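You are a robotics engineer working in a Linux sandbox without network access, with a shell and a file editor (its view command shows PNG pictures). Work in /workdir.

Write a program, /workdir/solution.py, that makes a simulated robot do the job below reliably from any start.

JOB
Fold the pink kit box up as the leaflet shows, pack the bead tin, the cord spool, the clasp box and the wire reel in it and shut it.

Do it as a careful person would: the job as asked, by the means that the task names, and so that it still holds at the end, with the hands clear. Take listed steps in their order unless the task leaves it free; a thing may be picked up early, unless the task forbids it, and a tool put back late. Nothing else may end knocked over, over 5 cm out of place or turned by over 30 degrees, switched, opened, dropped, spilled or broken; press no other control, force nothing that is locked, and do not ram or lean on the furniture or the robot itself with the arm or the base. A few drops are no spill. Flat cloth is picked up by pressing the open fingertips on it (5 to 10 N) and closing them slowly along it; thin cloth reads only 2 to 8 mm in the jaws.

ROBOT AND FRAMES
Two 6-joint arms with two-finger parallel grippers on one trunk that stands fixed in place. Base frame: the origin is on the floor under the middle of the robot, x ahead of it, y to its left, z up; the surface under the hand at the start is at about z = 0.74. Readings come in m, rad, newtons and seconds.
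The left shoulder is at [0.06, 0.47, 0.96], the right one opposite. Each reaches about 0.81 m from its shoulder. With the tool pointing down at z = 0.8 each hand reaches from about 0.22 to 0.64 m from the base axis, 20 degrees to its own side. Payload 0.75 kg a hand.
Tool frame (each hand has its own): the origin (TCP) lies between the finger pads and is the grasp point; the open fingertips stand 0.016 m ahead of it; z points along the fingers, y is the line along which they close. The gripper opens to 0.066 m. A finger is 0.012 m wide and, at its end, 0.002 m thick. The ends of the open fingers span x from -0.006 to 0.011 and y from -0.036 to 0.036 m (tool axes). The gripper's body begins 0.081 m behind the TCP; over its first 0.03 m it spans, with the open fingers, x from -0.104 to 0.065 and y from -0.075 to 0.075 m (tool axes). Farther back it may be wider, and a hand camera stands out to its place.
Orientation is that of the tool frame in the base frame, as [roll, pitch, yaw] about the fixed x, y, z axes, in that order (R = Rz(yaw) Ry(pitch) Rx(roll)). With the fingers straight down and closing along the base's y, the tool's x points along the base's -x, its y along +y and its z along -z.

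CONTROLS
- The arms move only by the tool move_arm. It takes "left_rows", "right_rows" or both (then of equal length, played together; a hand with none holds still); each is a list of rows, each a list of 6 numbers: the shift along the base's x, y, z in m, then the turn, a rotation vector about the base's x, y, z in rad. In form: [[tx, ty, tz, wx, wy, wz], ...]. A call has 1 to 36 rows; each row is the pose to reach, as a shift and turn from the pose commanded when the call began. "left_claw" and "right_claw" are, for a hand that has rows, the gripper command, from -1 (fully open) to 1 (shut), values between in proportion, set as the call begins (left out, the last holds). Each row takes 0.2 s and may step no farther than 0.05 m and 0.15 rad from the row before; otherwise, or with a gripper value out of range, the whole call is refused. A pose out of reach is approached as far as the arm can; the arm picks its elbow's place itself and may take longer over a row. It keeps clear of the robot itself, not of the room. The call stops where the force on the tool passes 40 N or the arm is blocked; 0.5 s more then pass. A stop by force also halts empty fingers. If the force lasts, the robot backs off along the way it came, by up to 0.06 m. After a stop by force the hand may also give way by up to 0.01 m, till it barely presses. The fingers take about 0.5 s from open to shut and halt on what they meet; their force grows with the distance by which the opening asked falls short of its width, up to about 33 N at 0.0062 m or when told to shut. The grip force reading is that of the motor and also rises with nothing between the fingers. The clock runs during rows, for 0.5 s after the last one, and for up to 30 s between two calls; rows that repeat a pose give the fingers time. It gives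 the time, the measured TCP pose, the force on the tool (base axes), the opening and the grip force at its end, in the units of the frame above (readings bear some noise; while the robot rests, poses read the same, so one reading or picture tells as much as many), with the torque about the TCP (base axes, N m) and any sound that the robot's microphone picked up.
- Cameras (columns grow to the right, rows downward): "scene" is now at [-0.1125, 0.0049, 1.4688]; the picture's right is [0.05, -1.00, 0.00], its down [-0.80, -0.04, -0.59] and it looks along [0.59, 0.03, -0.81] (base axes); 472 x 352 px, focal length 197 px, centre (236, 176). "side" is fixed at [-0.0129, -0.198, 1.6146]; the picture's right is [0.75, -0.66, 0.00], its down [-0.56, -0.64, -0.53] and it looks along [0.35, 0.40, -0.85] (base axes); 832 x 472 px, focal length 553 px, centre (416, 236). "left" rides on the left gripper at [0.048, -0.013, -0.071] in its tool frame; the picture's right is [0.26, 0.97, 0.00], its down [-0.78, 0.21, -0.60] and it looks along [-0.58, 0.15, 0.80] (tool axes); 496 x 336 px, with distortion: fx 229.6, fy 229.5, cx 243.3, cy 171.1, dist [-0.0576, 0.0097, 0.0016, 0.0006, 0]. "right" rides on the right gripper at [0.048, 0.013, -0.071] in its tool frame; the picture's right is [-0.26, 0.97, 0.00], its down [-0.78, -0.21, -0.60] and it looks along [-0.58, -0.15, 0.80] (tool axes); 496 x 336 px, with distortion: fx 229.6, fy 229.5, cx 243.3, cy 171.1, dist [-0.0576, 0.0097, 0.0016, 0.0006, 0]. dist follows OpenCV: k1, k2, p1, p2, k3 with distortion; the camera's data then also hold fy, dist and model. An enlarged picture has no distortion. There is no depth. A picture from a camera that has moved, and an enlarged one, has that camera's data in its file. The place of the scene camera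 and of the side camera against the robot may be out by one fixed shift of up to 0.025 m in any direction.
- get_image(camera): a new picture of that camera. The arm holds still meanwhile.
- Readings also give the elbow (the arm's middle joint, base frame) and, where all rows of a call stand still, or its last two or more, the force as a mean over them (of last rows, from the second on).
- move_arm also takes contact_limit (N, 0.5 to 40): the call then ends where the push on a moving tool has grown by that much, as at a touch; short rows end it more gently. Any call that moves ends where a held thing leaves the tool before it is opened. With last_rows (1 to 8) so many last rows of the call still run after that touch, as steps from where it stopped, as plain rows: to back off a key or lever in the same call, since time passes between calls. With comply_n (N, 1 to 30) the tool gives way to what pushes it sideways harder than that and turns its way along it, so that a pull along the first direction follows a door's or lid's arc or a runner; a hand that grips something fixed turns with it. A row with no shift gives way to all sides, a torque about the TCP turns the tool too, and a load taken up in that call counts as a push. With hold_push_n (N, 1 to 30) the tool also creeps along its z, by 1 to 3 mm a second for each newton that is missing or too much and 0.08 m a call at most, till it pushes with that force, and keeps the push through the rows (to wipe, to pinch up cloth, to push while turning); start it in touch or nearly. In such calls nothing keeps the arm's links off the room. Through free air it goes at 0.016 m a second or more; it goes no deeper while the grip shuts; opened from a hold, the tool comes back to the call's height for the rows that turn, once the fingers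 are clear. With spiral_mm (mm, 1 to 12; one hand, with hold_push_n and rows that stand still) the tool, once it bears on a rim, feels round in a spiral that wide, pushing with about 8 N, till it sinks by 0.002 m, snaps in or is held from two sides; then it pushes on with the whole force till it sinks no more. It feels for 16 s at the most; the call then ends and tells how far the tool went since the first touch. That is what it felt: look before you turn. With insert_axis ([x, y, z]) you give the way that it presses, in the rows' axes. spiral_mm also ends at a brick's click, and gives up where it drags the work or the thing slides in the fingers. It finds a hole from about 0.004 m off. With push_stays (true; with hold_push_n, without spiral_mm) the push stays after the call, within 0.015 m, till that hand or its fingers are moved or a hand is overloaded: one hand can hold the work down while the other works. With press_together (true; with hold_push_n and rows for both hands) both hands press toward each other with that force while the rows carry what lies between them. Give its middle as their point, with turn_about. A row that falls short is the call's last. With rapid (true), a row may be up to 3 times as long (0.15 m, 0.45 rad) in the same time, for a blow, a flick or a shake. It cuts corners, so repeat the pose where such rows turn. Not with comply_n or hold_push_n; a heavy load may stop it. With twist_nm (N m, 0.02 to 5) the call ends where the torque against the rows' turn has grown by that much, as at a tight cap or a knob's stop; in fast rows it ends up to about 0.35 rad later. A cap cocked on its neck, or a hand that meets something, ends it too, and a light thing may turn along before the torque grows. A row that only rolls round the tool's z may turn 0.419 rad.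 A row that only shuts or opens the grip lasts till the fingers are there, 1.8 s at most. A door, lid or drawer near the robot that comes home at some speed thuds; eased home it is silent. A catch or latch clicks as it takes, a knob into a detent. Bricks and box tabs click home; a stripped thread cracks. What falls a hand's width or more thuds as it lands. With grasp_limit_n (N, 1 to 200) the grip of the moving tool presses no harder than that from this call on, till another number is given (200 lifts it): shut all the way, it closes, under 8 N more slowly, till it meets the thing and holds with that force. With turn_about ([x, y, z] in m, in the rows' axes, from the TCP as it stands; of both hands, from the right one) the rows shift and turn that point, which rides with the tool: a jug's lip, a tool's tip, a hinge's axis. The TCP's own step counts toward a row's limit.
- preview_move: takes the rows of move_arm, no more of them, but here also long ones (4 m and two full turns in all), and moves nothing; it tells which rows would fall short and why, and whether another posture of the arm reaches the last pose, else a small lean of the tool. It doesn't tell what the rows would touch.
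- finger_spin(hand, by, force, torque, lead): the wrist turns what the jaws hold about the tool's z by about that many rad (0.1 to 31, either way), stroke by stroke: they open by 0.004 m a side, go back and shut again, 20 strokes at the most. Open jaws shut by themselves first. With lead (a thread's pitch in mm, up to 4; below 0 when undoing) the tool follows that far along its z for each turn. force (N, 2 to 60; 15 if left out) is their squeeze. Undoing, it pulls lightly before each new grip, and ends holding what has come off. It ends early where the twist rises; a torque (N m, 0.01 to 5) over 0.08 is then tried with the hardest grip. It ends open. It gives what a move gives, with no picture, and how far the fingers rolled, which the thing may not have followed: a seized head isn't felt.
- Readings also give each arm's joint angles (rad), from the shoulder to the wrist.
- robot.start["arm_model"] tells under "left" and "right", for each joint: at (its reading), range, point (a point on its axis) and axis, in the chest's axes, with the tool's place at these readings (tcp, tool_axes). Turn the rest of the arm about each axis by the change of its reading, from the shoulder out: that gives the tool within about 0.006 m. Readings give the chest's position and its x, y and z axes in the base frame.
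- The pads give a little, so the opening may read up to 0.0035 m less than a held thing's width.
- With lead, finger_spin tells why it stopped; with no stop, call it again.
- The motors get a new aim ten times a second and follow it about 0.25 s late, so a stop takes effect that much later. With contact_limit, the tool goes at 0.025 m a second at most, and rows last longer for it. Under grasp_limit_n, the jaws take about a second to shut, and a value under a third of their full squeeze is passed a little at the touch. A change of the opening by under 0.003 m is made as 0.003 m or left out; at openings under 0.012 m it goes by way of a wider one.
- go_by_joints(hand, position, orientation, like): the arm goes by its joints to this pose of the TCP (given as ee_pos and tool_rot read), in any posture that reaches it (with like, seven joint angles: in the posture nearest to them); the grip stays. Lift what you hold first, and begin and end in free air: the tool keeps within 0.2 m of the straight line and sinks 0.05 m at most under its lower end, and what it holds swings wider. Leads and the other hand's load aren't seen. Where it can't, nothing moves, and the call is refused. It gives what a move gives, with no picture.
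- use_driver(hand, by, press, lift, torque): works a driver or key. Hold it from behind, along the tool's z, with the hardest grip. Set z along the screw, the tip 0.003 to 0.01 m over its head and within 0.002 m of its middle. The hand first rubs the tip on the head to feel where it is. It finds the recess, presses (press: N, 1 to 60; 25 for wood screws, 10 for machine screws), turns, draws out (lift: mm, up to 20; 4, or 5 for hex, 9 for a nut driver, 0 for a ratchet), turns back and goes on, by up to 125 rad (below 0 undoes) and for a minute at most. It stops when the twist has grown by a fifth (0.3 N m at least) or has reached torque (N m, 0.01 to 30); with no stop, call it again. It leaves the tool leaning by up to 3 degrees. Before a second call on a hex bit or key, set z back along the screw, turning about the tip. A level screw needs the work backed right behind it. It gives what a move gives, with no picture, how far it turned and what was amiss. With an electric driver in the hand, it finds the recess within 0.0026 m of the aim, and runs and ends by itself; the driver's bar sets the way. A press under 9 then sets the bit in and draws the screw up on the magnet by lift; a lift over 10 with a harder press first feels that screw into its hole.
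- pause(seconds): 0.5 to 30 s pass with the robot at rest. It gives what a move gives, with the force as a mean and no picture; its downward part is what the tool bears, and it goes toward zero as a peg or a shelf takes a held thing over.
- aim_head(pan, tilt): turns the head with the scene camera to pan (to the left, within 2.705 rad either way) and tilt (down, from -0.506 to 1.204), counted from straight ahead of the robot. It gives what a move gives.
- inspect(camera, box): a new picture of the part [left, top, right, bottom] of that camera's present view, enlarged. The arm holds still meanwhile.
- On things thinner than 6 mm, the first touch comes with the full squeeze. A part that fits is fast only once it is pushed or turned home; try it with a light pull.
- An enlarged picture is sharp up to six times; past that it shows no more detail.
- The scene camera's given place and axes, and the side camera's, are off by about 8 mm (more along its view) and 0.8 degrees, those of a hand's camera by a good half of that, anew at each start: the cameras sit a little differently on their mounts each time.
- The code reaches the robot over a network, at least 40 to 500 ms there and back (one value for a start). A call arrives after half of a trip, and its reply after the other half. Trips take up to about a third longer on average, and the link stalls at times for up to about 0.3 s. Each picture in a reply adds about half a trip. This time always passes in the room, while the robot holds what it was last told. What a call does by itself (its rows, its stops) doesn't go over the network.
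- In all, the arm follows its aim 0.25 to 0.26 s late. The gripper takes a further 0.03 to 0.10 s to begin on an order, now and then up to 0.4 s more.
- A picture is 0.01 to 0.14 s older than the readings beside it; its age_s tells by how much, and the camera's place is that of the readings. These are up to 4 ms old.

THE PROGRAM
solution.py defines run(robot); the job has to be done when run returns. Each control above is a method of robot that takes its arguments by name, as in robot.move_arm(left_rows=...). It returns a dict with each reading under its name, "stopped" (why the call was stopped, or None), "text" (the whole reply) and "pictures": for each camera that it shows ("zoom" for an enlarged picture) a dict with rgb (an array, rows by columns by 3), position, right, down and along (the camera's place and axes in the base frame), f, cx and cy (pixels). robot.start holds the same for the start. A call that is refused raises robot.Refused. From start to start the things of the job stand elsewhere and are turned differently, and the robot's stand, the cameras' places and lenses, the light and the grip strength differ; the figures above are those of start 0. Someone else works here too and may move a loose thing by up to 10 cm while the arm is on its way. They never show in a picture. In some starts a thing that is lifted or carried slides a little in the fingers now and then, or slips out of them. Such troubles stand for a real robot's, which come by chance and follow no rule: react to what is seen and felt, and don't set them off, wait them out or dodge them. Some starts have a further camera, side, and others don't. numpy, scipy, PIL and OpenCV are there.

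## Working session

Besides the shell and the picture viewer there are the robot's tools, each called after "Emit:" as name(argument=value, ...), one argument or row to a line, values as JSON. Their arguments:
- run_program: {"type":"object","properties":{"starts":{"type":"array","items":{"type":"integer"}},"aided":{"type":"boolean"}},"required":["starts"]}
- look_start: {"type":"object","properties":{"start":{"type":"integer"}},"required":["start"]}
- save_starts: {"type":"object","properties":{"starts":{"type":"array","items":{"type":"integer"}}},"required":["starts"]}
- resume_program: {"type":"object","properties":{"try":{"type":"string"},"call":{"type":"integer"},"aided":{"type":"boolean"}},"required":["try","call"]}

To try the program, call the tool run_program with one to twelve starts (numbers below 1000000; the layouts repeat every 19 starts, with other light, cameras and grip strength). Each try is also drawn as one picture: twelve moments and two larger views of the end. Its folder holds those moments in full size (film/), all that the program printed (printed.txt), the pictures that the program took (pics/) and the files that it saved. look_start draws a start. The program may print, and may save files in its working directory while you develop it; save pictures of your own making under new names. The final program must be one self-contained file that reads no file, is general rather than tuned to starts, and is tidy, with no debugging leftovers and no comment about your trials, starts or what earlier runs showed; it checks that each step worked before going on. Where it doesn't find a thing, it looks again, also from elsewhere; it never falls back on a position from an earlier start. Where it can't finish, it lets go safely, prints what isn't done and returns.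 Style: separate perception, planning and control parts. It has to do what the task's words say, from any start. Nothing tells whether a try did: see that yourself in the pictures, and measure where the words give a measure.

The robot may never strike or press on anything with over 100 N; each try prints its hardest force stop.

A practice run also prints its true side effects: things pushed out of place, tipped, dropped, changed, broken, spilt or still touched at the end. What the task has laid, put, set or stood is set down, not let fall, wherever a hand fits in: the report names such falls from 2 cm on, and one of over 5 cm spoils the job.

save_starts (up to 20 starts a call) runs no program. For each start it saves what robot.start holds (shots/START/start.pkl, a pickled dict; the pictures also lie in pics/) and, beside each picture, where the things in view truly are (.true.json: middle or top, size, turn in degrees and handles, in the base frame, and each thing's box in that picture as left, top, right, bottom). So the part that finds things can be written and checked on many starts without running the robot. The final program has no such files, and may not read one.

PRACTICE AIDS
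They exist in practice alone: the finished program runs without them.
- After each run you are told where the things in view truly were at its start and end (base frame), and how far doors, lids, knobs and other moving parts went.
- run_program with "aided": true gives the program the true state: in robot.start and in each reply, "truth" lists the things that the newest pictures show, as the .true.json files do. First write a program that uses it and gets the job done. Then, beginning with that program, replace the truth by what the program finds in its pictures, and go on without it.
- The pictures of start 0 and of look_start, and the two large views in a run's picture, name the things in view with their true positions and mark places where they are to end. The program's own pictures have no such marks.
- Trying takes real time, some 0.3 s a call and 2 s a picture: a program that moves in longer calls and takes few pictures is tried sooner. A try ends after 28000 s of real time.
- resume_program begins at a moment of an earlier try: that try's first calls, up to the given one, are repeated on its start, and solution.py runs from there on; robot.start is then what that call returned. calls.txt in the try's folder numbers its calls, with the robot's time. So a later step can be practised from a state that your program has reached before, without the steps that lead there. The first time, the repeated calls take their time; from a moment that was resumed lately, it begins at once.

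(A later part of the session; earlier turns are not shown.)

```bash
cd /workdir; cat dev/src/40_see.py dev/src/45_see_box.py
```

```text
# ======================================================================== perception: cameras and the flat blank

TABLE_COLOUR = np.array([118, 138, 110])


class View:
    """A picture, in balanced colours, with its camera's lens and pose."""

    def __init__(self, picture, gains):
        self.rgb = np.asarray(picture["rgb"], np.float32) * gains
        self.focal = np.array([picture["f"], picture.get("fy", picture["f"])], float)
        self.centre = np.array([picture["cx"], picture["cy"]], float)
        self.distortion = np.array(picture["dist"], float) if picture.get("dist") is not None else None
        u, _, v = np.linalg.svd(np.column_stack([picture["right"], picture["down"], picture["along"]]))
        self.axes, self.position = u @ v, np.array(picture["position"], float)

    def rays(self, pixels):
        """Directions in the camera's own axes."""
        flat = (np.asarray(pixels, float).reshape(-1, 2) - self.centre) / self.focal
        if self.distortion is not None and len(flat):
            flat = cv2.undistortPoints(flat[:, None], np.eye(3), self.distortion)[:, 0]
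        return np.column_stack([flat, np.ones(len(flat))])

    def project(self, points):
        seen = (np.asarray(points) - self.position) @ self.axes
        flat = seen[..., :2] / np.maximum(seen[..., 2:], 1e-3)
        if self.distortion is not None:
            k1, k2, p1, p2 = self.distortion[:4]
            r2 = np.minimum((flat ** 2).sum(-1, keepdims=True), 4)
            flat = flat * (1 + k1 * r2 + k2 * r2 ** 2 + 2 * (flat @ [p2, p1])[..., None]) + r2 * [p2, p1]
        return flat * self.focal + self.centre

    def pixel_size(self, point):
        return np.linalg.norm(point - self.position) / self.focal[0]

    def from_above(self, image, centre, halves, pitch, height):
        """An image of this view laid on a level plane, rows along x and columns along y, with the grid's points."""
        x, y = np.meshgrid(*(np.arange(middle - half, middle + half, pitch) for middle, half in zip(centre, halves)),
                           indexing="ij")
        grid = np.dstack([x, y, np.full_like(x, height)])
        pixels = (self.project(grid) - 0.5).astype(np.float32)
        return cv2.remap(np.float32(image), pixels[..., 0], pixels[..., 1], cv2.INTER_LINEAR), grid


def channels(rgb, blur=0.8):
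    return cv2.GaussianBlur(rgb.astype(np.float32), (0, 0), blur).transpose(2, 0, 1)


def greenness(r, g, b):
    """About 0.17 on the table, 0 on grey things and below that on card, whatever the light's colour."""
    return np.log(g + 8) - np.log((r + 8) * (b + 8)) / 2


def colour_gains(picture):
    """Factors that give the table its usual colour in a camera's pictures."""
    colours = channels(np.asarray(picture["rgb"]), 1.5)
    table = (greenness(*colours) > 0.09) & (colours[1] > 50)
    return np.float32(TABLE_COLOUR / np.median(colours[:, table], axis=1) if table.mean() > 0.01 else 1)


def ramp(values, none, full):
    return np.clip((values - none) / (full - none), 0, 1)


def card_evidence(r, g, b):
    """1 where a colour is light or reddish like card, -1 where it is table, and 0 where it is dark like the robot."""
    redness = (r + 8) / (g + 8)
    table = ramp(greenness(r, g, b), 0.04, 0.1) * ramp(redness, 1.02, 0.96)
    return np.maximum(ramp(redness, 1.1, 1.2) * ramp(r, 50, 80), ramp(r, 130, 155)) * (1 - table) - table


def find_blank(view):
    """Rough place of the flat blank, from its shape as seen from above, or None."""
    pitch = 5 * MM
    evidence, grid = view.from_above(card_evidence(*channels(view.rgb)), (0.4, 0.0), (0.6, 0.8), pitch, FLOOR)
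    in_reach = (np.abs(grid[..., :2] - [0.37, 0]) < [0.22, 0.45]).all(-1)
    reach = 64
    best = (0.0, None)
    for yaw in np.arange(-180, 180, 3) * DEG:
        shape = np.zeros((2 * reach + 1,) * 2, np.uint8)
        corners = OUTLINE @ turn(EZ * yaw)[:2, :2].T / pitch + reach
        cv2.fillPoly(shape, [np.round(corners[:, ::-1]).astype(np.int32)], 1)
        rim = cv2.dilate(shape, np.ones((7, 7), np.uint8)) - shape
        score = in_reach * cv2.filter2D(evidence, -1, np.float32(shape / shape.sum() - rim / rim.sum()))
        peak = np.unravel_index(score.argmax(), score.shape)
        if score[peak] > best[0]:
            best = (score[peak], Box(*grid[peak][:2], yaw))
    return best[1] if best[0] > 0.9 else None


def card_rim(view):
    """Rays through the line between card and table, and rays one pixel outside it."""
    r, g, b = channels(view.rgb)
    card = cv2.morphologyEx(np.uint8(card_evidence(r, g, b) > 0.3), cv2.MORPH_OPEN, np.ones((3, 3)))
    rim = card - cv2.erode(card, cv2.getStructuringElement(cv2.MORPH_CROSS, (3, 3)))
    rows, columns = np.array(np.nonzero(rim[6:-6, 6:-6])) + 6
    soft = cv2.GaussianBlur(card.astype(np.float32), (0, 0), 1.8)
    normals = -np.column_stack([cv2.Sobel(soft, -1, 1, 0)[rows, columns], cv2.Sobel(soft, -1, 0, 1)[rows, columns]])
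    normals /= np.linalg.norm(normals, axis=1, keepdims=True) + 1e-9
    steps = np.arange(-3, 6.01, 0.25)
    across = np.array([rows[:, None] + normals[:, 1:] * steps, columns[:, None] + normals[:, :1] * steps])
    red = map_coordinates(r, across, order=3, mode="nearest")
    beyond = [map_coordinates(c, across[..., -1], order=1, mode="nearest") for c in (r, g, b)]
    keep = (card_evidence(*beyond) < -0.5) & (red[:, 0] - red[:, -1] > 30)
    fall = np.maximum(red[:, :24] - red[:, 2:26], 0) ** 4 + 1e-9
    pixels = np.column_stack([columns, rows]) + 0.5 + normals * (fall @ steps[1:25] / fall.sum(1))[:, None]
    return view.rays(pixels[keep]), view.rays((pixels + normals)[keep])


def outline_samples():
    points, normals = [], []
    for a, b in zip(OUTLINE, np.roll(OUTLINE, -1, 0)):
        count = max(1, int(np.linalg.norm(b - a) / (0.5 * MM)))
        points.append(a + np.outer((np.arange(count) + 0.5) / count, b - a))
        normals.append(np.tile(unit([a[1] - b[1], b[0] - a[0]]), (count, 1)))
    return cKDTree(np.vstack(points)), np.vstack(normals)


OUTLINE_POINTS, OUTLINE_NORMALS = outline_samples()
Sighting = namedtuple("Sighting", "axes position weight good")


def outline_misfit(axes, position, rays, outer_rays):
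    """Pixels by which rays miss the blank's outline, for a camera pose in the blank's frame."""
    hits = []
    for bundle in (rays @ axes.T, outer_rays @ axes.T):
        hits.append(position[:2] + bundle[:, :2] * (CARD / 2 - position[2]) / np.minimum(bundle[:, 2:], -0.05))
    distance, nearest = OUTLINE_POINTS.query(hits[0])
    normals, pixel = OUTLINE_NORMALS[nearest], hits[1] - hits[0]
    off = ((hits[0] - OUTLINE_POINTS.data[nearest]) * normals).sum(1)
    off = np.where(distance > np.abs(off) + 0.4 * MM, np.sign(off) * distance, off)
    return off / np.maximum(np.abs((pixel * normals).sum(1)), 0.5 * np.linalg.norm(pixel, axis=1) + 1e-9)


def outline_fits(misfit):
    """Whether many rays meet the outline, and most of those that come near it."""
    on, near = ((np.abs(misfit) < pixels).sum() for pixels in (0.8, 15))
    return on > max(120, 0.65 * near, 0.25 * len(misfit))


def sight_blank(rim, axes, position, box, scales=(20, 6, 2, 0.6)):
    """A camera's pose in the flat blank's frame, refined from a guess of it in the room."""
    axes, position = box.axes.T @ axes, (position - box.origin) @ box.axes
    if len(rim[0]) < 150:
        return Sighting(axes, position, np.zeros((6, 6)), False)
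    spread = np.array([0.05] * 3 + [0.02] * 3)
    change = np.zeros(7)
    for scale in scales:
        def misfit(x):
            return np.r_[outline_misfit(turn(x[:3]) @ axes, position + x[3:6], *rim) - x[6],
                         x[:6] / spread * scale, np.full(9, x[6] * scale / 2)]
        fit = least_squares(misfit, change, loss="cauchy", f_scale=scale, x_scale=np.r_[spread, 2], max_nfev=25)
        change = fit.x
    covariance = (np.linalg.inv(fit.jac.T @ fit.jac + np.diag(np.r_[10 * spread, 10] ** -2))[:6, :6]
                  + np.diag([1e-6] * 3 + [4e-8] * 3))
    return Sighting(turn(change[:3]) @ axes, position + change[3:6], np.linalg.inv(np.linalg.cholesky(covariance)),
                    outline_fits(fit.fun[:len(rim[0])]) and abs(change[6]) < 1.5)


def sighting_misfit(sighting, axes, position, box):
    return sighting.weight @ np.r_[turn_vector(box.axes.T @ axes @ sighting.axes.T),
                                   (position - box.origin) @ box.axes - sighting.position]


def place_blank(rim, camera, box):
    """Place of the flat blank, refined from a guess, for a camera whose pose is known; None if it does not fit."""
    def misfit(x):
        guess = Box(*x[:3])
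        return np.r_[outline_misfit(guess.axes.T @ camera.axes, (camera.position - guess.origin) @ guess.axes, *rim)
                     - x[3], np.full(9, x[3])]
    if len(rim[0]) < 150:
        return None
    x = np.array([box.x, box.y, box.yaw, 0])
    for scale in (20, 6, 2, 0.6):
        x = least_squares(misfit, x, loss="cauchy", f_scale=scale, x_scale=[0.01, 0.01, 0.05, 1], max_nfev=25).x
    return Box(*x[:3]) if outline_fits(misfit(x)) else None


Shot = namedtuple("Shot", "view rim box")


def calibrate_arm(model, mount, shots):
    """Fits an arm's errors to its hand camera's shots of the flat blank; tells how many of them agree."""
    joints = []
    for shot in shots:
        tool = shot.view.axes @ mount[0].T
        joints.append(model.read_joints(shot.view.position - tool @ mount[1], tool))
    for scales in ((20, 6, 2, 0.6), (5, 2, 0.6), (2, 0.6)):
        seen = [(q, sight_blank(shot.rim, *model.camera_pose(q, mount), shot.box, scales), shot.box)
                for q, shot in zip(joints, shots)]
        seen = [entry for entry in seen if entry[1].good]

        def misfit(x):
            model.error = x * ERROR_SPREAD
            return np.concatenate([sighting_misfit(sighting, *model.camera_pose(q, mount), box)
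                                   for q, sighting, box in seen] + [x])
        fit = least_squares(misfit, model.error / ERROR_SPREAD, loss="soft_l1", f_scale=2, max_nfev=40)
        model.error = fit.x * ERROR_SPREAD
    return int((np.linalg.norm(fit.fun[:6 * len(seen)].reshape(-1, 6), axis=1) < 6).sum())


# ======================================================================== perception: the folded box, board and goods

SLABS = {name: np.vstack([panel.corners + EZ * CARD / 2, panel.corners - EZ * CARD / 2])
         for name, panel in PANELS.items()}
# Bands of radii in millimetres on a round good's top: where its colour is, and two where it is not.
BANDS = {"bead tin": ((13.3, 15.7), (10, 12), (17, 19)), "cord spool": ((13, 19), (0, 11), (21, 24)),
         "wire reel": ((14.5, 21), (0, 12), (23, 26))}


def silhouette(view, solids):
    """How much of each pixel is covered by convex solids, given by their corners."""
    rows, columns = view.rgb.shape[:2]
    mask = np.zeros((2 * rows, 2 * columns), np.uint8)
    for corners in solids:
        pixels = np.clip(2 * view.project(corners) - 0.5, -1e5, 1e5)
        cv2.fillConvexPoly(mask, cv2.convexHull(np.int32(np.round(16 * pixels))), 255, cv2.LINE_AA, 4)
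    return cv2.resize(cv2.erode(mask, None), (columns, rows), interpolation=cv2.INTER_AREA) / np.float32(255)


def box_solids(box):
    return [box.on(name, slab) for name, slab in SLABS.items()]


def block(place, length, width, height):
    corners = np.array(list(itertools.product((-length / 2, length / 2), (-width / 2, width / 2), (0, height))))
    return corners @ turn(EZ * place.yaw).T + [*place.xy, place.foot]


def board_solid(place):
    return block(place, 2 * BOARD_HALF, 2 * BOARD_HALF, BOARD_TOP - TABLE)


def outline_agreement(view, solids, evidence):
    """1 if the evidence is positive just inside the solids' outline and negative just outside, and 0 if it is alike."""
    mask = silhouette(view, solids)
    kernel = np.ones((2 * int(8 * MM / view.pixel_size(solids[0][0])) + 1,) * 2)
    inner, outer = (np.vdot(band, evidence) / (np.vdot(band, np.abs(evidence)) + 0.05 * band.sum() + 1)
                    for band in (mask - cv2.erode(mask, kernel), cv2.dilate(mask, kernel) - mask))
    return (inner - outer) / 2


def climb(score, x, steps):
    """Pattern search for the highest score near x."""
    best = score(x)
    for step in steps:
        for _ in range(12):
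            start = x
            for move in [*np.eye(len(x)) * step, *np.eye(len(x)) * -step, None]:
                trial = x + (x - start if move is None else move)
                value = score(trial)
                if value > best:
                    x, best = trial, value
            if x is start:
                break
    return x


def fit_box(view, guess, creases):
    """The box's place and the angles of some creases, from its outline against the table, and how well that agrees.

    What the outline does not show stays as it was guessed.
    """
    evidence = card_evidence(*channels(view.rgb))
    pixel_area = (view.pixel_size(guess.origin) / MM) ** 2
    units = np.r_[MM, MM, 0.4 * DEG, [0.4 * DEG if name in ("back wall", "lid") else DEG for name in creases]]
    start = np.r_[guess.x, guess.y, guess.yaw, [guess.angles[name] for name in creases]]

    def box_of(x):
        values = start + x * units
        return Box(*values[:3], guess.angles | dict(zip(creases, values[3:])))

    def score(x):
        cover = np.vdot(silhouette(view, box_solids(box_of(x))), evidence)
        return pixel_area * cover - 25 * np.log1p(np.abs(x) / 4).sum()
    near = climb(score, np.zeros(len(start)), (16, 4))
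    tried = itertools.product(np.arange(0, 110, 2 + 3 * len(creases)) * DEG, repeat=len(creases))
    far = max((np.r_[near[:3], (angles - start[3:]) / units[3:]] for angles in tried), key=score)
    box = box_of(max((climb(score, x, (8, 3, 1, 0.4)) for x in (near, far)), key=score))
    return box, outline_agreement(view, box_solids(box), evidence)


def ear_angle(view, box, ear):
    """How far an ear of a standing side is folded, from the flutes that show along its upper edge."""
    green, panel = channels(view.rgb, 0.6)[1], PANELS[ear]
    flutes = cv2.GaussianBlur(np.abs(green - cv2.medianBlur(green, 5)), (0, 0), 1.5 * MM / view.pixel_size(box.origin))
    edge = panel.pivot + MM * (np.outer(np.arange(10, 42, 2), panel.outward) + 21 * np.sign(panel.pivot[1]) * EY)

    def score(angle):
        pixels = view.project(box.folded({ear: angle}).on(ear, edge)) - 0.5
        return np.sqrt(map_coordinates(flutes, pixels.T[::-1], order=1)).mean()
    return max(np.arange(-40, 130, 2) * DEG, key=score)


def best_match(evidence, grid, shapes):
    """The place and score of the best fit in a picture from above; shapes maps yaws to masks inside and outside."""
    matches = []
    for yaw, (inside, *outside) in shapes.items():
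        means = [cv2.filter2D(evidence, -1, np.float32(mask / mask.sum()), borderType=cv2.BORDER_CONSTANT)
                 for mask in (inside, *outside)]
        score = means[0] - np.mean(means[1:], axis=0)
        peak = np.unravel_index(score.argmax(), score.shape)
        matches.append((Place(grid[peak][:2], yaw), score[peak]))
    return max(matches, key=lambda match: match[1])


def oblongs(length, width, margin, yaws):
    """Masks of an oblong and of a margin round it, in pixels, for each yaw."""
    reach = int(np.hypot(length, width) / 2 + 1.5 * margin) + 1
    points = np.dstack(np.mgrid[-reach:reach + 1, -reach:reach + 1])
    beyond = {yaw: (np.abs(points @ turn(EZ * yaw)[:2, :2]) - [length / 2, width / 2]).max(-1) for yaw in yaws}
    return {yaw: (off < 0, (off > 0) & (off < margin)) for yaw, off in beyond.items()}


def board_evidence(view, box):
    """Like card_evidence, but without the box and without vivid colours."""
    r, g, b = channels(view.rgb)
    evidence = card_evidence(r, g, b) * (r < 1.7 * g)
    return evidence * (1 - cv2.dilate(silhouette(view, box_solids(box)), None))


def find_board(view, box):
    """Rough place of the goods board in a wide picture."""
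    pitch = 5 * MM
    top, grid = view.from_above(board_evidence(view, box), (0.4, -0.15), (0.28, 0.45), pitch, BOARD_TOP)
    return best_match(top, grid, oblongs(*[2 * BOARD_HALF / pitch] * 2, 4, np.arange(-45, 45, 6) * DEG))[0]


def fit_board(view, guess, box):
    """The goods board's place, refined from a guess, and how well its outline agrees."""
    evidence = board_evidence(view, box)

    def place_of(x):
        return Place(guess.xy + x[:2] * MM, guess.yaw + x[2] * DEG)
    board = place_of(climb(lambda x: np.vdot(silhouette(view, [board_solid(place_of(x))]), evidence),
                           np.zeros(3), (8, 3, 1)))
    return board, outline_agreement(view, [board_solid(board)], evidence)


def good_evidence(name, top):
    """Where a picture from above, at a millimetre a pixel, has a good's colour; the tin's is a thin teal ring."""
    r, g, b = np.log(channels(top, 0.6) + 8)
    if name == "bead tin":
        return ramp(cv2.morphologyEx(g - r, cv2.MORPH_TOPHAT, np.ones((6, 6))), 0.01, 0.07) * ramp(b - r, 0.4, 0.25)
    if name == "cord spool":
        return ramp(np.minimum(r, g) - b, 0.25, 0.55) * ramp(r - g, 0.5, 0.35)
    if name == "wire reel":
        return ramp(b - r, 0.15, 0.35) * ramp(g - r, 0, 0.1)
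    purple = ramp(b - g, 0.15, 0.3) * ramp(r - g, 0, 0.1) * ramp(b - r, -0.1, 0) * np.exp(b)
    return ramp(purple / (cv2.dilate(cv2.blur(purple, (5, 5)), np.ones((21, 21))) + 10), 0.4, 0.8)


def find_good(view, name, centre, half, foot):
    """Place of a good near a point, taken to stand at the height foot, or None."""
    top, grid = view.from_above(view.rgb, centre, (half, half), MM, foot + GOODS_HEIGHT)
    if name in BANDS:
        radius = np.hypot(*np.mgrid[-26:27, -26:27])
        shapes = {0.0: [(radius >= inner) & (radius < outer) for inner, outer in BANDS[name]]}
    else:
        shapes = oblongs(*GOODS[name], 4, np.arange(-90, 90, 3) * DEG)
    place, score = best_match(np.float32(good_evidence(name, top)), grid, shapes)
    find_good.score = score
    return place._replace(foot=foot) if score > 0.4 else None


def settled(view, good, board, box):
    """A good's place moved along the camera's ray onto what it stands on: the board, the box's floor or the table."""
    for foot, corners in ((BOARD_TOP, board_solid(board)[[0, 2, 6, 4]]),
                          (FLOOR, box.on("floor", PANELS["floor"].corners)), (TABLE, None)):
        ray = np.append(good.xy, good.foot + GOODS_HEIGHT) - view.position
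        point = view.position + ray * (foot + GOODS_HEIGHT - view.position[2]) / ray[2]
        if corners is None or within(corners, point[None]):
            return Place(point[:2], good.yaw, foot)


def other_things(view, box, board):
    """Points on the table that are covered or hidden by light things other than the box and the board."""
    known = cv2.dilate(silhouette(view, box_solids(box) + [board_solid(board)]), np.ones((9, 9)))
    top, grid = view.from_above(card_evidence(*channels(view.rgb)) - known, (0.6, 0), (0.3, 0.7), 0.01, TABLE)
    return grid[cv2.morphologyEx(np.uint8(top > 0.5), cv2.MORPH_OPEN, np.ones((3, 3))) > 0][:, :2]
```

```bash
cd /workdir; cat dev/src/50_plan.py dev/src/60_control.py
```

```text
# ======================================================================== planning

Way = namedtuple("Way", "tip rotation force", defaults=(np.zeros(3),))
OPEN, SHUT = 66 * MM, 0.0
FENCE_GAP, GRASP_ROOM = 31 * MM, 18 * MM
CREASE_SPRING = 0.55  # N m for each radian of a first fold and each metre of crease


def lean(box, tilt=0, toward=0, spin=180):
    """Tool axes from degrees in the box's frame: the azimuth of the tool's x, then the fingers' tilt and its way."""
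    hinge = np.array([np.sin(toward * DEG), -np.cos(toward * DEG), 0])
    return box.axes @ turn(hinge * tilt * DEG) @ turn(EZ * (spin + 180) * DEG) @ DOWN


def shifted(way, shift):
    return Way(way.tip + shift, way.rotation)


def swung(way, centre, vector):
    """A pose turned about a point."""
    rotation = turn(vector)
    return way._replace(tip=centre + rotation @ (way.tip - centre), rotation=rotation @ way.rotation)


def reaching(model, tip, least=0):
    """The most upright pose at a point that the arm reaches with ease, or None."""
    heading = np.arctan2(*(tip - model.shoulder)[1::-1])
    for tilt in range(least, 41, 5):
        rotation = turn(EZ * heading) @ turn(-EY * tilt * DEG) @ turn(-EZ * heading) @ DOWN
        q = model.solve(tip, rotation)
        if comfortable(q) and q[2] > 0.8:
            return Way(tip, rotation)
    return None


def easier(model, way):
    """Of a pose and its twin with the fingers swapped, the one that rolls the wrist less."""
    return min((way, way._replace(rotation=way.rotation @ turn(EZ * np.pi))),
               key=lambda twin: abs(model.solve(*twin[:2])[5]))


def board_push(model, board, goal):
    """Start and end of a push with open fingers on an edge, or astride a corner, of the goods board.

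    A push goes nearly square to the edge or along the diagonal, so it may be the first of two legs.
    """
    shift = goal - board.xy
    heading = np.arctan2(shift[1], shift[0])
    eighth = round((heading - board.yaw) / (45 * DEG))
    facing = board.yaw + eighth * 45 * DEG
    forward, course, second = (turn(EZ * angle)[:, 0] for angle in (
        facing, np.clip(heading, facing - 0.2, facing + 0.2), facing + np.copysign(0.65, heading - facing)))
    length = np.linalg.solve(np.column_stack([course, second])[:2], shift)[0]
    behind = (BOARD_HALF * np.sqrt(2) - OPEN / 2 if eighth % 2 else BOARD_HALF) + 6.5 * MM
    tip = np.append(board.xy, TABLE) - behind * forward
    slope = 0.22 if np.linalg.norm((tip - model.shoulder)[:2]) > 0.54 else 0
    touch = easier(model, Way(tip, tool_frame(-EZ - slope * forward, forward)))
    return shifted(touch, -0.012 * forward), shifted(touch, length * course)


class Stroke:
    """The arc on which a fingertip pushes a panel round its crease.

    Each key holds an angle of the crease, the spot on the flat blank that the fingertip follows there
    (millimetres) and the hand's lean (degrees). Of open fingers, the lower one pushes.
    """

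    def __init__(self, box, panel, keys, gap=SHUT):
        self.box, self.name, self.panel = box, panel, PANELS[panel]
        self.keys, self.gap = np.array(keys, float), gap
        lower = -np.sign(lean(box, *self.keys[0, 3:])[2, 1])
        self.points = finger_points(gap, [lower] if gap else [1, -1])
        self.blade = EY * lower * gap / 2
        self.along = np.cross(EZ, self.panel.outward)
        spot = np.append(self.keys[-1, 1:3], 0) * MM
        self.face = next(panel.corners for panel in PANELS.values() if within(panel.corners, spot[None]))
        self.radius = (spot - self.panel.pivot) @ self.panel.outward
        self.spring = (CREASE_SPRING * np.ptp(self.panel.corners @ self.along)
                       / np.ptp(self.panel.corners @ self.panel.outward))

    def way(self, angle, push=0.0):
        x, y, *hand = (np.interp(angle / DEG, self.keys[:, 0], column) for column in self.keys[:, 1:].T)
        box, rotation = self.box.folded({self.name: angle}), lean(self.box, *hand)
        return Way(box.on(self.name, [x * MM, y * MM, 0]) - rotation @ self.blade, rotation,
                   push * box.placement(self.name)[0][:, 2])

    def arc(self, start, end, push=0.0):
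        count = int(abs(end - start) * self.radius / (6 * MM)) + 1
        return [self.way(angle, push) for angle in np.linspace(start, end, count + 1)[1:]]

    def pushed(self, way):
        """The angle to which the fingers push the panel in a pose."""
        rotation, shift = self.box.placement(self.panel.parent)
        local = (way.tip + self.points @ way.rotation.T - shift) @ rotation - self.panel.pivot
        out, up = local @ self.panel.outward, local[:, 2]
        radius = np.hypot(out, up)
        flat = self.panel.pivot + np.outer(local @ self.along, self.along) + np.outer(radius, self.panel.outward)
        touching = within(self.face, flat)
        touching[0] = True
        angles = wrap(np.arctan2(up, out) - np.pi / 2) + np.pi / 2 + CARD / 2 / radius
        return angles[touching].max()

    def angle_for(self, wanted):
        """How far round its arc the fingertip has to go to push the panel to an angle."""
        angle = wanted
        for _ in range(12):
            angle += 0.6 * (wanted - self.pushed(self.way(angle)))
        return angle


def roll_way(box, wall, roll, gap):
    """Pose in which the right hand's far finger pushes the front wall and its inner wall to angles in degrees."""
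    folded = box.folded({"front wall": wall * DEG, "wall top": min(0.7 * roll, 90) * DEG,
                         "inner wall": max(0.3 * roll, roll - 90) * DEG})
    touch = folded.on("inner wall", MM * np.array([-156, -30, -1.4]))
    behind = 18 * MM * max(0, np.sin((115 - wall - roll) * DEG)) + 1.8 * MM + gap / 2
    push = np.interp(roll, (0, 15, 35, 60), (2, 5.5, 5.5, 4)) * folded.placement("inner wall")[0][:, 2]
    return Way(touch - behind * box.axes[:, 0], lean(box, spin=270), push)


def front_grip(box, y, spin, height=24):
    return Way(box.at(-68.3, y, height), lean(box, spin=spin))


def fence_way(box, tilt, x=-73, height=32):
    """Pose with the right hand's lower fingertip on the front wall and its upper one over that wall."""
    rotation = lean(box, tilt, 0, 90)
    return Way(box.at(x, 0, height) + rotation[:, 1] * FENCE_GAP / 2, rotation)


def swing_way(box, back, lid, push=0):
    """Pose in which two fingertips push the back wall and the lid from behind to angles in degrees."""
    x, tilt = (np.interp(back + lid, (45, 66, 88, 135, 156), values)
               for values in ((226, 222, 188, 182, 172), (46, 42, 38, 30, 24)))
    folded = box.folded({"back wall": back * DEG, "lid": lid * DEG})
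    behind = 1.4 + 5.5 * abs(np.sin((back + lid + tilt) * DEG))
    return Way(folded.on("lid", MM * np.array([x, 0, -behind])), lean(box, tilt, 180, 0),
               push * folded.placement("lid")[0][:, 2])


def tuck_way(box, lid, flap, push=0, off=1.4):
    """Pose with the right hand's lower fingertip on the flap and its upper one over the lid; angles in degrees."""
    folded = box.folded({"back wall": 90 * DEG, "lid": lid * DEG, "lid flap": flap * DEG})
    rotation = lean(box, 45, 0, 90)
    return Way(folded.on("lid flap", MM * np.array([279, 0, -off])) + rotation[:, 1] * FENCE_GAP / 2, rotation,
               push * box.axes[:, 0])


def lid_press_way(box):
    return Way(box.at(-52, 0, 50), lean(box, 2, 180, 90))


def slab_points(place, length, width, height):
    """Points all over the top of a flat thing; one that is as wide as long and small counts as round."""
    x, y = (grid.ravel() for grid in np.meshgrid(*(np.linspace(-size / 2, size / 2, int(size / 0.004))
                                                   for size in (length, width))))
    keep = np.hypot(x, y) <= (length / 2 + MM if length == width < 0.1 else 1)
    return np.column_stack([x, y, 0 * x])[keep] @ turn(EZ * place.yaw).T + [*place.xy, place.foot + height]


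def box_points(box):
    """Points all over the panels, but for the floor."""
    flat = np.pad(np.mgrid[-0.175:0.295:0.004, -0.135:0.135:0.004].reshape(2, -1).T, ((0, 0), (0, 1)))
    return np.vstack([box.on(name, flat[within(panel.corners, flat)]) for name, panel in PANELS.items() if panel.parent])


def plan_grasp(model, name, goods, board, box):
    """The pose in which to take a good with most room for the fingers, and its width between them."""
    good, (length, width) = goods[name], MM * np.array(GOODS[name])
    near = [slab_points(place, *MM * np.array(GOODS[other]), GOODS_HEIGHT)
            for other, place in goods.items() if other != name] + [box_points(box)]
    if good.foot < BOARD_TOP:
        near.append(slab_points(board, 2 * BOARD_HALF, 2 * BOARD_HALF, BOARD_TOP - TABLE))
    obstacles, upright = cKDTree(np.vstack(near)), reaching(model, np.append(good.xy, good.foot + 3 * MM))
    require(upright, f"the {name} is out of reach")
    if length == width:
        turns = [(box.yaw + angle * DEG, width) for angle in range(-90, 90, 15)]
    else:
        turns = [(wrap(2 * good.yaw + k * np.pi) / 2, size) for k, size in enumerate((width, length))]
    grasps = []
    for angle, size in turns:
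        way = Way(upright.tip, upright.rotation @ turn(-EZ * angle))
        room = obstacles.query(way.tip + finger_points(size + GRASP_ROOM, [1, -1]) @ way.rotation.T)[0].min()
        grasps.append((min(room, 9 * MM) - abs(angle) * MM - 0.2 * size, way, size))
    return max(grasps, key=lambda grasp: grasp[0])[1:]


def slot_distances(box, goods):
    """For each good, how far it lies from each of the slots in the box."""
    return {name: np.array([np.linalg.norm(good.xy - box.at(*slot, 0)[:2]) for slot in SLOTS])
            for name, good in goods.items()}


def line(model, start, end, step=0.03, turn_step=0.11):
    """Way points on a straight line; the tool turns as it would if the joints went straight there."""
    a, b = model.solve(*start[:2]), model.solve(*end[:2])
    swing = turn_vector(end.rotation @ start.rotation.T)
    count = max(1, int(np.ceil(np.linalg.norm(end.tip - start.tip) / step - 1e-6)))
    while True:
        shares = np.arange(count + 1) / count
        if np.linalg.norm(swing) < 0.6:
            rotations = [turn(swing * s) @ start.rotation for s in shares]
        else:
            rotations = [model.tip_pose(a + (b - a) * s)[1] for s in shares]
        if all(np.linalg.norm(turn_vector(r @ before.T)) <= turn_step for before, r in zip(rotations, rotations[1:])):
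            return [Way(start.tip + (end.tip - start.tip) * s, r, start.force + (end.force - start.force) * s)
                    for s, r in zip(shares[1:], rotations[1:])]
        count += 1 + count // 6


def comfortable(q):
    """Whether joint angles keep clear of their stops, a straight elbow and a straight wrist."""
    return 0.55 < q[2] < 2.9 and q[1] < 1.19 and abs(q[3]) < 2.6 and 0.3 < q[4] < 2.12 and abs(q[5]) < 2.9


def survey_poses(model, box, others, count, random):
    """Varied hand poses, clear of other things, from which the hand's camera sees much of the flat blank's outline."""
    rim = box.on("floor", np.pad(OUTLINE_POINTS.data[::40], ((0, 0), (0, 1))))
    poses = []
    for _ in range(20000):
        tip = box.at(random.uniform(-120, 140), random.uniform(-140, 140), random.uniform(70, 150))
        heading = np.arctan2(*(tip - model.shoulder)[1::-1])
        rotation = (turn(EZ * heading) @ turn([random.uniform(-0.6, 0.6), random.uniform(-0.8, 0.3), 0])
                    @ turn(EZ * random.uniform(-2.4, 2.4)) @ DOWN)
        q = model.solve(tip, rotation)
        palm = (tip - 0.13 * rotation[:, 2])[:2]
        if (not comfortable(q) or q[2] < 0.7 or abs(q[3]) > 1.4 or q[4] < 0.5 or palm[0] < 0.3
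                or (np.linalg.norm(others - palm, axis=1) < 0.16).any()):
            continue
        rays = (rim - tip) @ rotation - [0.045, 0, -0.087]
        ahead, aside = np.arctan2(-rays[:, 0], rays[:, 2]), np.arctan2(rays[:, 1], np.hypot(rays[:, 0], rays[:, 2]))
        in_view = (ahead > 0.1) & (ahead < 1.2) & (np.abs(aside) < np.where(ahead < 0.45, 0.7, 0.3))
        if in_view.mean() > 0.3:
            poses.append((q, Way(tip, rotation)))
            if len(poses) == 12 * count:
                break
    chosen = poses[:1]
    while len(chosen) < min(count, len(poses)):
        chosen.append(max(poses, key=lambda pose: min(
            np.linalg.norm((pose[0] - q) * [4, 2, 1.5, 1, 1, 0.6]) for q, _ in chosen)))
    return [way for _, way in sorted(chosen, key=lambda pose: pose[0][5] + pose[0][3])]


# ======================================================================== control

MOST_ROWS = 36
PARK = {side: Way(np.array([0.32, 0.30 * sign, 0.92]), DOWN) for side, sign in SIDES.items()}
AWAY = {side: Way(np.array([0.26, 0.42 * sign, 1.0]), DOWN) for side, sign in SIDES.items()}


class Arm:
    """One arm's state, and the commands that make its soft joints follow a path of the fingertips."""

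    def __init__(self, side, start):
        chest = np.array(start["chest position"]) + start["arm_model"][side]["point"][1]
        self.side, self.model = side, ArmModel(side, chest)
        self.heading = np.zeros(6)
        self.gripped_at = None
        self.take(start)
        self.commanded, self.target = (self.read[0], DOWN), self.pose

    def take(self, reply):
        self.read = (np.array(reply[self.side + "_ee_pos"]),
                     Rotation.from_euler("xyz", reply[self.side + "_tool_rot"]).as_matrix())
        self.q = self.model.read_joints(*self.read)
        self.gap = reply[self.side + "_finger_gap"]

    @property
    def pose(self):
        return Way(*self.model.tip_pose(self.q))

    def drive(self, way):
        """A way point's joint angles, and how far beyond them to aim for its force."""
        q = self.model.solve(way.tip, way.rotation)
        return q, self.model.tip_jacobian(q).T @ way.force / STIFFNESS

    def aims(self, path):
        """Poses to command for a path, with sag, friction and the wanted push allowed for."""
        poses, before = [], sum(self.drive(self.target))
        for way in path:
            q, push = self.drive(way)
            self.heading = np.clip(self.heading + (q + push - before) / 0.002, -1, 1)
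            load = self.model.load(q)
            poses.append(self.model.read_pose(q - SAG * load + push
                                              + self.heading * (PLAY + PLAY_PER_LOAD * np.abs(load))))
            before = q + push
        self.target = path[-1]
        return poses


def short_steps(starts, aims):
    """The hands' lists of poses, made equally long and filled in so that no row steps too far."""
    rows = {side: [starts[side]] for side in aims}
    for k in range(max(map(len, aims.values()))):
        steps = {}
        for side, poses in aims.items():
            (position, rotation), (new_position, new_rotation) = rows[side][-1], poses[min(k, len(poses) - 1)]
            steps[side] = position, rotation, new_position - position, turn_vector(new_rotation @ rotation.T)
        count = 1 + int(max(max(np.linalg.norm(step[2]) / 0.048, np.linalg.norm(step[3]) / 0.145)
                            for step in steps.values()))
        for side, (position, rotation, shift, swing) in steps.items():
            rows[side] += [(position + shift * share, turn(swing * share) @ rotation)
                           for share in np.arange(1, count + 1) / count]
    return {side: poses[1:] for side, poses in rows.items()}


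class Body:
    """The robot's arms, head and cameras."""

    def __init__(self, robot):
        self.robot = robot
        self.arms = {side: Arm(side, robot.start) for side in SIDES}
        self.gains = {camera: colour_gains(picture) for camera, picture in robot.start["pictures"].items()}
        self.mounts = {side: [] for side in SIDES}
        self.heard = ""
        self.scene = None

    def take(self, reply):
        for arm in self.arms.values():
            arm.take(reply)
        self.heard += reply["text"].lower()

    def unwind(self, side):
        """Goes out of the way by the joints, after which the commanded pose is known exactly."""
        arm, position = self.arms[side], AWAY[side].tip
        mirror = -SIDES[side]
        like = np.insert(arm.model.read_joints(position, DOWN) * [mirror, 1, 1, mirror, 1, mirror], 2, 0)
        self.take(self.robot.go_by_joints(hand=side, position=position.tolist(), orientation=[np.pi, 0, np.pi],
                                          like=like.tolist()))
        arm.commanded, arm.target = (position, DOWN), arm.pose

    def follow(self, paths, gaps=None, carrying=False, **options):
        """Plays paths of one way point a row, together; gaps gives openings of the fingers."""
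        aims = {side: self.arms[side].aims(path) for side, path in paths.items()}
        for side, gap in (gaps or {}).items():
            if gap is not None:
                self.arms[side].gripped_at = None
                options[side + "_claw"] = float(np.clip(1 - 2 * gap / OPEN, -1, 1))
        for _ in range(20):
            aims = short_steps({side: arm.commanded for side, arm in self.arms.items()}, aims)
            played = self.play({side: poses[:MOST_ROWS] for side, poses in aims.items()}, options, carrying)
            aims = {side: poses[played:] for side, poses in aims.items()}
            if not any(aims.values()):
                return
        raise Failed("a move did not come to its end")

    def play(self, aims, options, carrying):
        """One call of move_arm; tells how many rows were played. Card that gives in the jaws may end it early."""
        rows = {}
        for side, poses in aims.items():
            position, rotation = self.arms[side].commanded
            rows[side + "_rows"] = [np.r_[p - position, turn_vector(r @ rotation.T)].tolist() for p, r in poses]
        reply = self.robot.move_arm(**rows, **options)
        self.take(reply)
        why = reply["stopped"] or ("out of reach" if "out of reach" in reply["text"] else "")
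        for side, poses in aims.items():
            self.arms[side].commanded = self.arms[side].read if why else poses[-1]
        if not why:
            return MOST_ROWS
        if "left the tool" in why and not carrying:
            return int(re.search(r"row (\d+)", why + " row 1")[1]) - 1
        for side in aims:
            self.arms[side].target = self.arms[side].pose
        raise Failed(f"a move was cut short: {why}")

    def route(self, side, ways, step):
        """Straight lines from an arm's last target through way points."""
        arm = self.arms[side]
        return [point for start, end in zip([arm.target, *ways], ways) for point in line(arm.model, start, end, step)]

    def go(self, side, *ways, step=0.035, gap=None, **options):
        self.follow({side: self.route(side, ways, step)}, {side: gap}, **options)

    def go_both(self, ways, step=0.035):
        self.follow({side: self.route(side, points, step) for side, points in ways.items()})

    def line_up(self, side, way):
        """Brings a free hand exactly to a pose by repeating one approach; gives the pose aimed at for that."""
        arm, aim = self.arms[side], way
        outward = unit((way.tip - arm.model.shoulder) * [1, 1, 0])
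        for attempt in range(3):
            if attempt:
                aim = shifted(aim, way.tip - arm.pose.tip)
            self.go(side, shifted(aim, MM * (9 * EZ - 4 * outward + 3 * np.cross(EZ, outward))))
            self.go(side, aim, step=0.003)
            if np.linalg.norm(arm.pose.tip - way.tip) < 0.7 * MM:
                break
        return aim

    def grip(self, side, gap, force=200):
        """Moves the fingers with the arm at rest; gives the opening that they come to."""
        arm = self.arms[side]
        self.follow({side: [arm.target] * (2 if gap else 5)}, {side: gap}, grasp_limit_n=force)
        arm.gripped_at = None if gap else arm.pose
        return arm.gap

    def wait(self, seconds):
        self.take(self.robot.pause(seconds=seconds))

    def raised(self, side, height=0.075):
        target = self.arms[side].target
        return shifted(target, max(0, TABLE + height - target.tip[2]) * EZ)

    def park(self, *sides, at=PARK):
        self.go_both({side: [self.raised(side), at[side]] for side in sides or SIDES})

    def hover(self, side, way, gap, height=0.075):
        """Goes over the things on the table to above a pose."""
        above = shifted(way, max(0.015, TABLE + height - way.tip[2]) * EZ)
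        if self.arms[side].target.tip[2] < TABLE + height - MM:
            self.go(side, self.raised(side, height))
        self.go(side, above, gap=gap, grasp_limit_n=200)

    def press(self, ways, force):
        """Brings hovering fingertips down on things and leans on them."""
        self.go_both({side: [shifted(way, 10 * MM * EZ)] for side, way in ways.items()}, step=0.02)
        self.go_both({side: [way] for side, way in ways.items()}, step=0.004)
        for shares in ((0.4, 0.7, 1), (1,)):
            for side in ways:
                arm = self.arms[side]
                arm.target = arm.pose._replace(force=arm.target.force)
            self.follow({side: [self.arms[side].target._replace(force=-force * share * EZ) for share in shares]
                         for side in ways})

    def unpress(self, *sides):
        paths = {}
        for side in sides:
            arm = self.arms[side]
            paths[side] = ([arm.pose._replace(force=arm.target.force[2] * EZ / 2), arm.pose]
                           + line(arm.model, arm.pose, shifted(arm.pose, 0.025 * EZ), 0.009))
        self.follow(paths)

    def drag(self, starts, ends, force):
        """Slides a flat thing over the table under hovering fingertips."""
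        self.press(starts, force)
        count = int(max(np.linalg.norm(ends[side].tip - starts[side].tip) for side in starts) / 0.008) + 1
        paths = {}
        for side, start in starts.items():
            shift, swing = ends[side].tip - start.tip, turn_vector(ends[side].rotation @ start.rotation.T)
            push = force * (0.4 * shift / max(np.linalg.norm(shift), 0.02) - EZ)
            touch = self.arms[side].pose.tip
            paths[side] = [Way(touch + shift * share, turn(swing * share) @ start.rotation, push)
                           for share in np.arange(count + 1) / count]
        self.follow(paths)
        self.unpress(*starts)

    def let_go(self):
        """Sets down what is held where it was taken and draws both hands back, one that holds a thing down last."""
        for side, arm in sorted(self.arms.items(), key=lambda item: -item[1].target.force[2]):
            if arm.gripped_at and arm.gap > MM:
                with suppress(Failed):
                    above = shifted(arm.gripped_at, (arm.pose.tip - arm.gripped_at.tip) * EZ)
                    self.go(side, above, arm.gripped_at, step=0.008)
                with suppress(Failed):
                    self.grip(side, arm.gap + 12 * MM)
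            with suppress(Failed):
                back = shifted(arm.pose, -0.04 * arm.pose.rotation[:, 2])
                self.go(side, arm.pose, back if arm.pose.tip[2] < TABLE + 0.15 else arm.pose, step=0.01)
            with suppress(Failed):
                self.park(side)
            with suppress(self.robot.Refused):
                self.unwind(side)

    def picture(self, camera):
        return View(self.robot.get_image(camera=camera)["pictures"][camera], self.gains[camera])

    def aim_head(self, pan, tilt):
        self.take(self.robot.aim_head(pan=pan, tilt=tilt))
        self.scene = self.picture("scene")

    def look(self, points=None, margin=0.025):
        """A scene picture; if points are given, it is enlarged so that it just holds them and a margin."""
        if points is None:
            view = self.picture("scene")
        else:
            pixels, room = self.scene.project(points), margin / self.scene.pixel_size(points[0])
            size = np.array(self.scene.rgb.shape[1::-1])
            low = np.clip(np.floor(pixels.min(0) - room), 0, size - 20)
            corners = np.r_[low, np.clip(np.ceil(pixels.max(0) + room), low + 20, size)].astype(int).tolist()
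            view = View(self.robot.inspect(camera="scene", box=corners)["pictures"]["zoom"], self.gains["scene"])
        view.axes, view.position = self.scene.axes, self.scene.position
        return view

    def survey(self, side):
        """A hand camera's picture, with the pose that the readings give."""
        view = self.picture(side)
        position, rotation = self.arms[side].read
        self.mounts[side].append((rotation.T @ view.axes, (view.position - position) @ rotation))
        return view

    def mount(self, side):
        """The hand camera's given axes and place in the tool frame."""
        axes, places = zip(*self.mounts[side])
        return Rotation.from_matrix(np.array(axes)).mean().as_matrix(), np.median(places, axis=0)

    def look_down(self, side):
        """A hand camera's picture, with its true pose."""
        view, arm = self.picture(side), self.arms[side]
        view.axes, view.position = arm.model.camera_pose(arm.q, self.mount(side))
        return view
```

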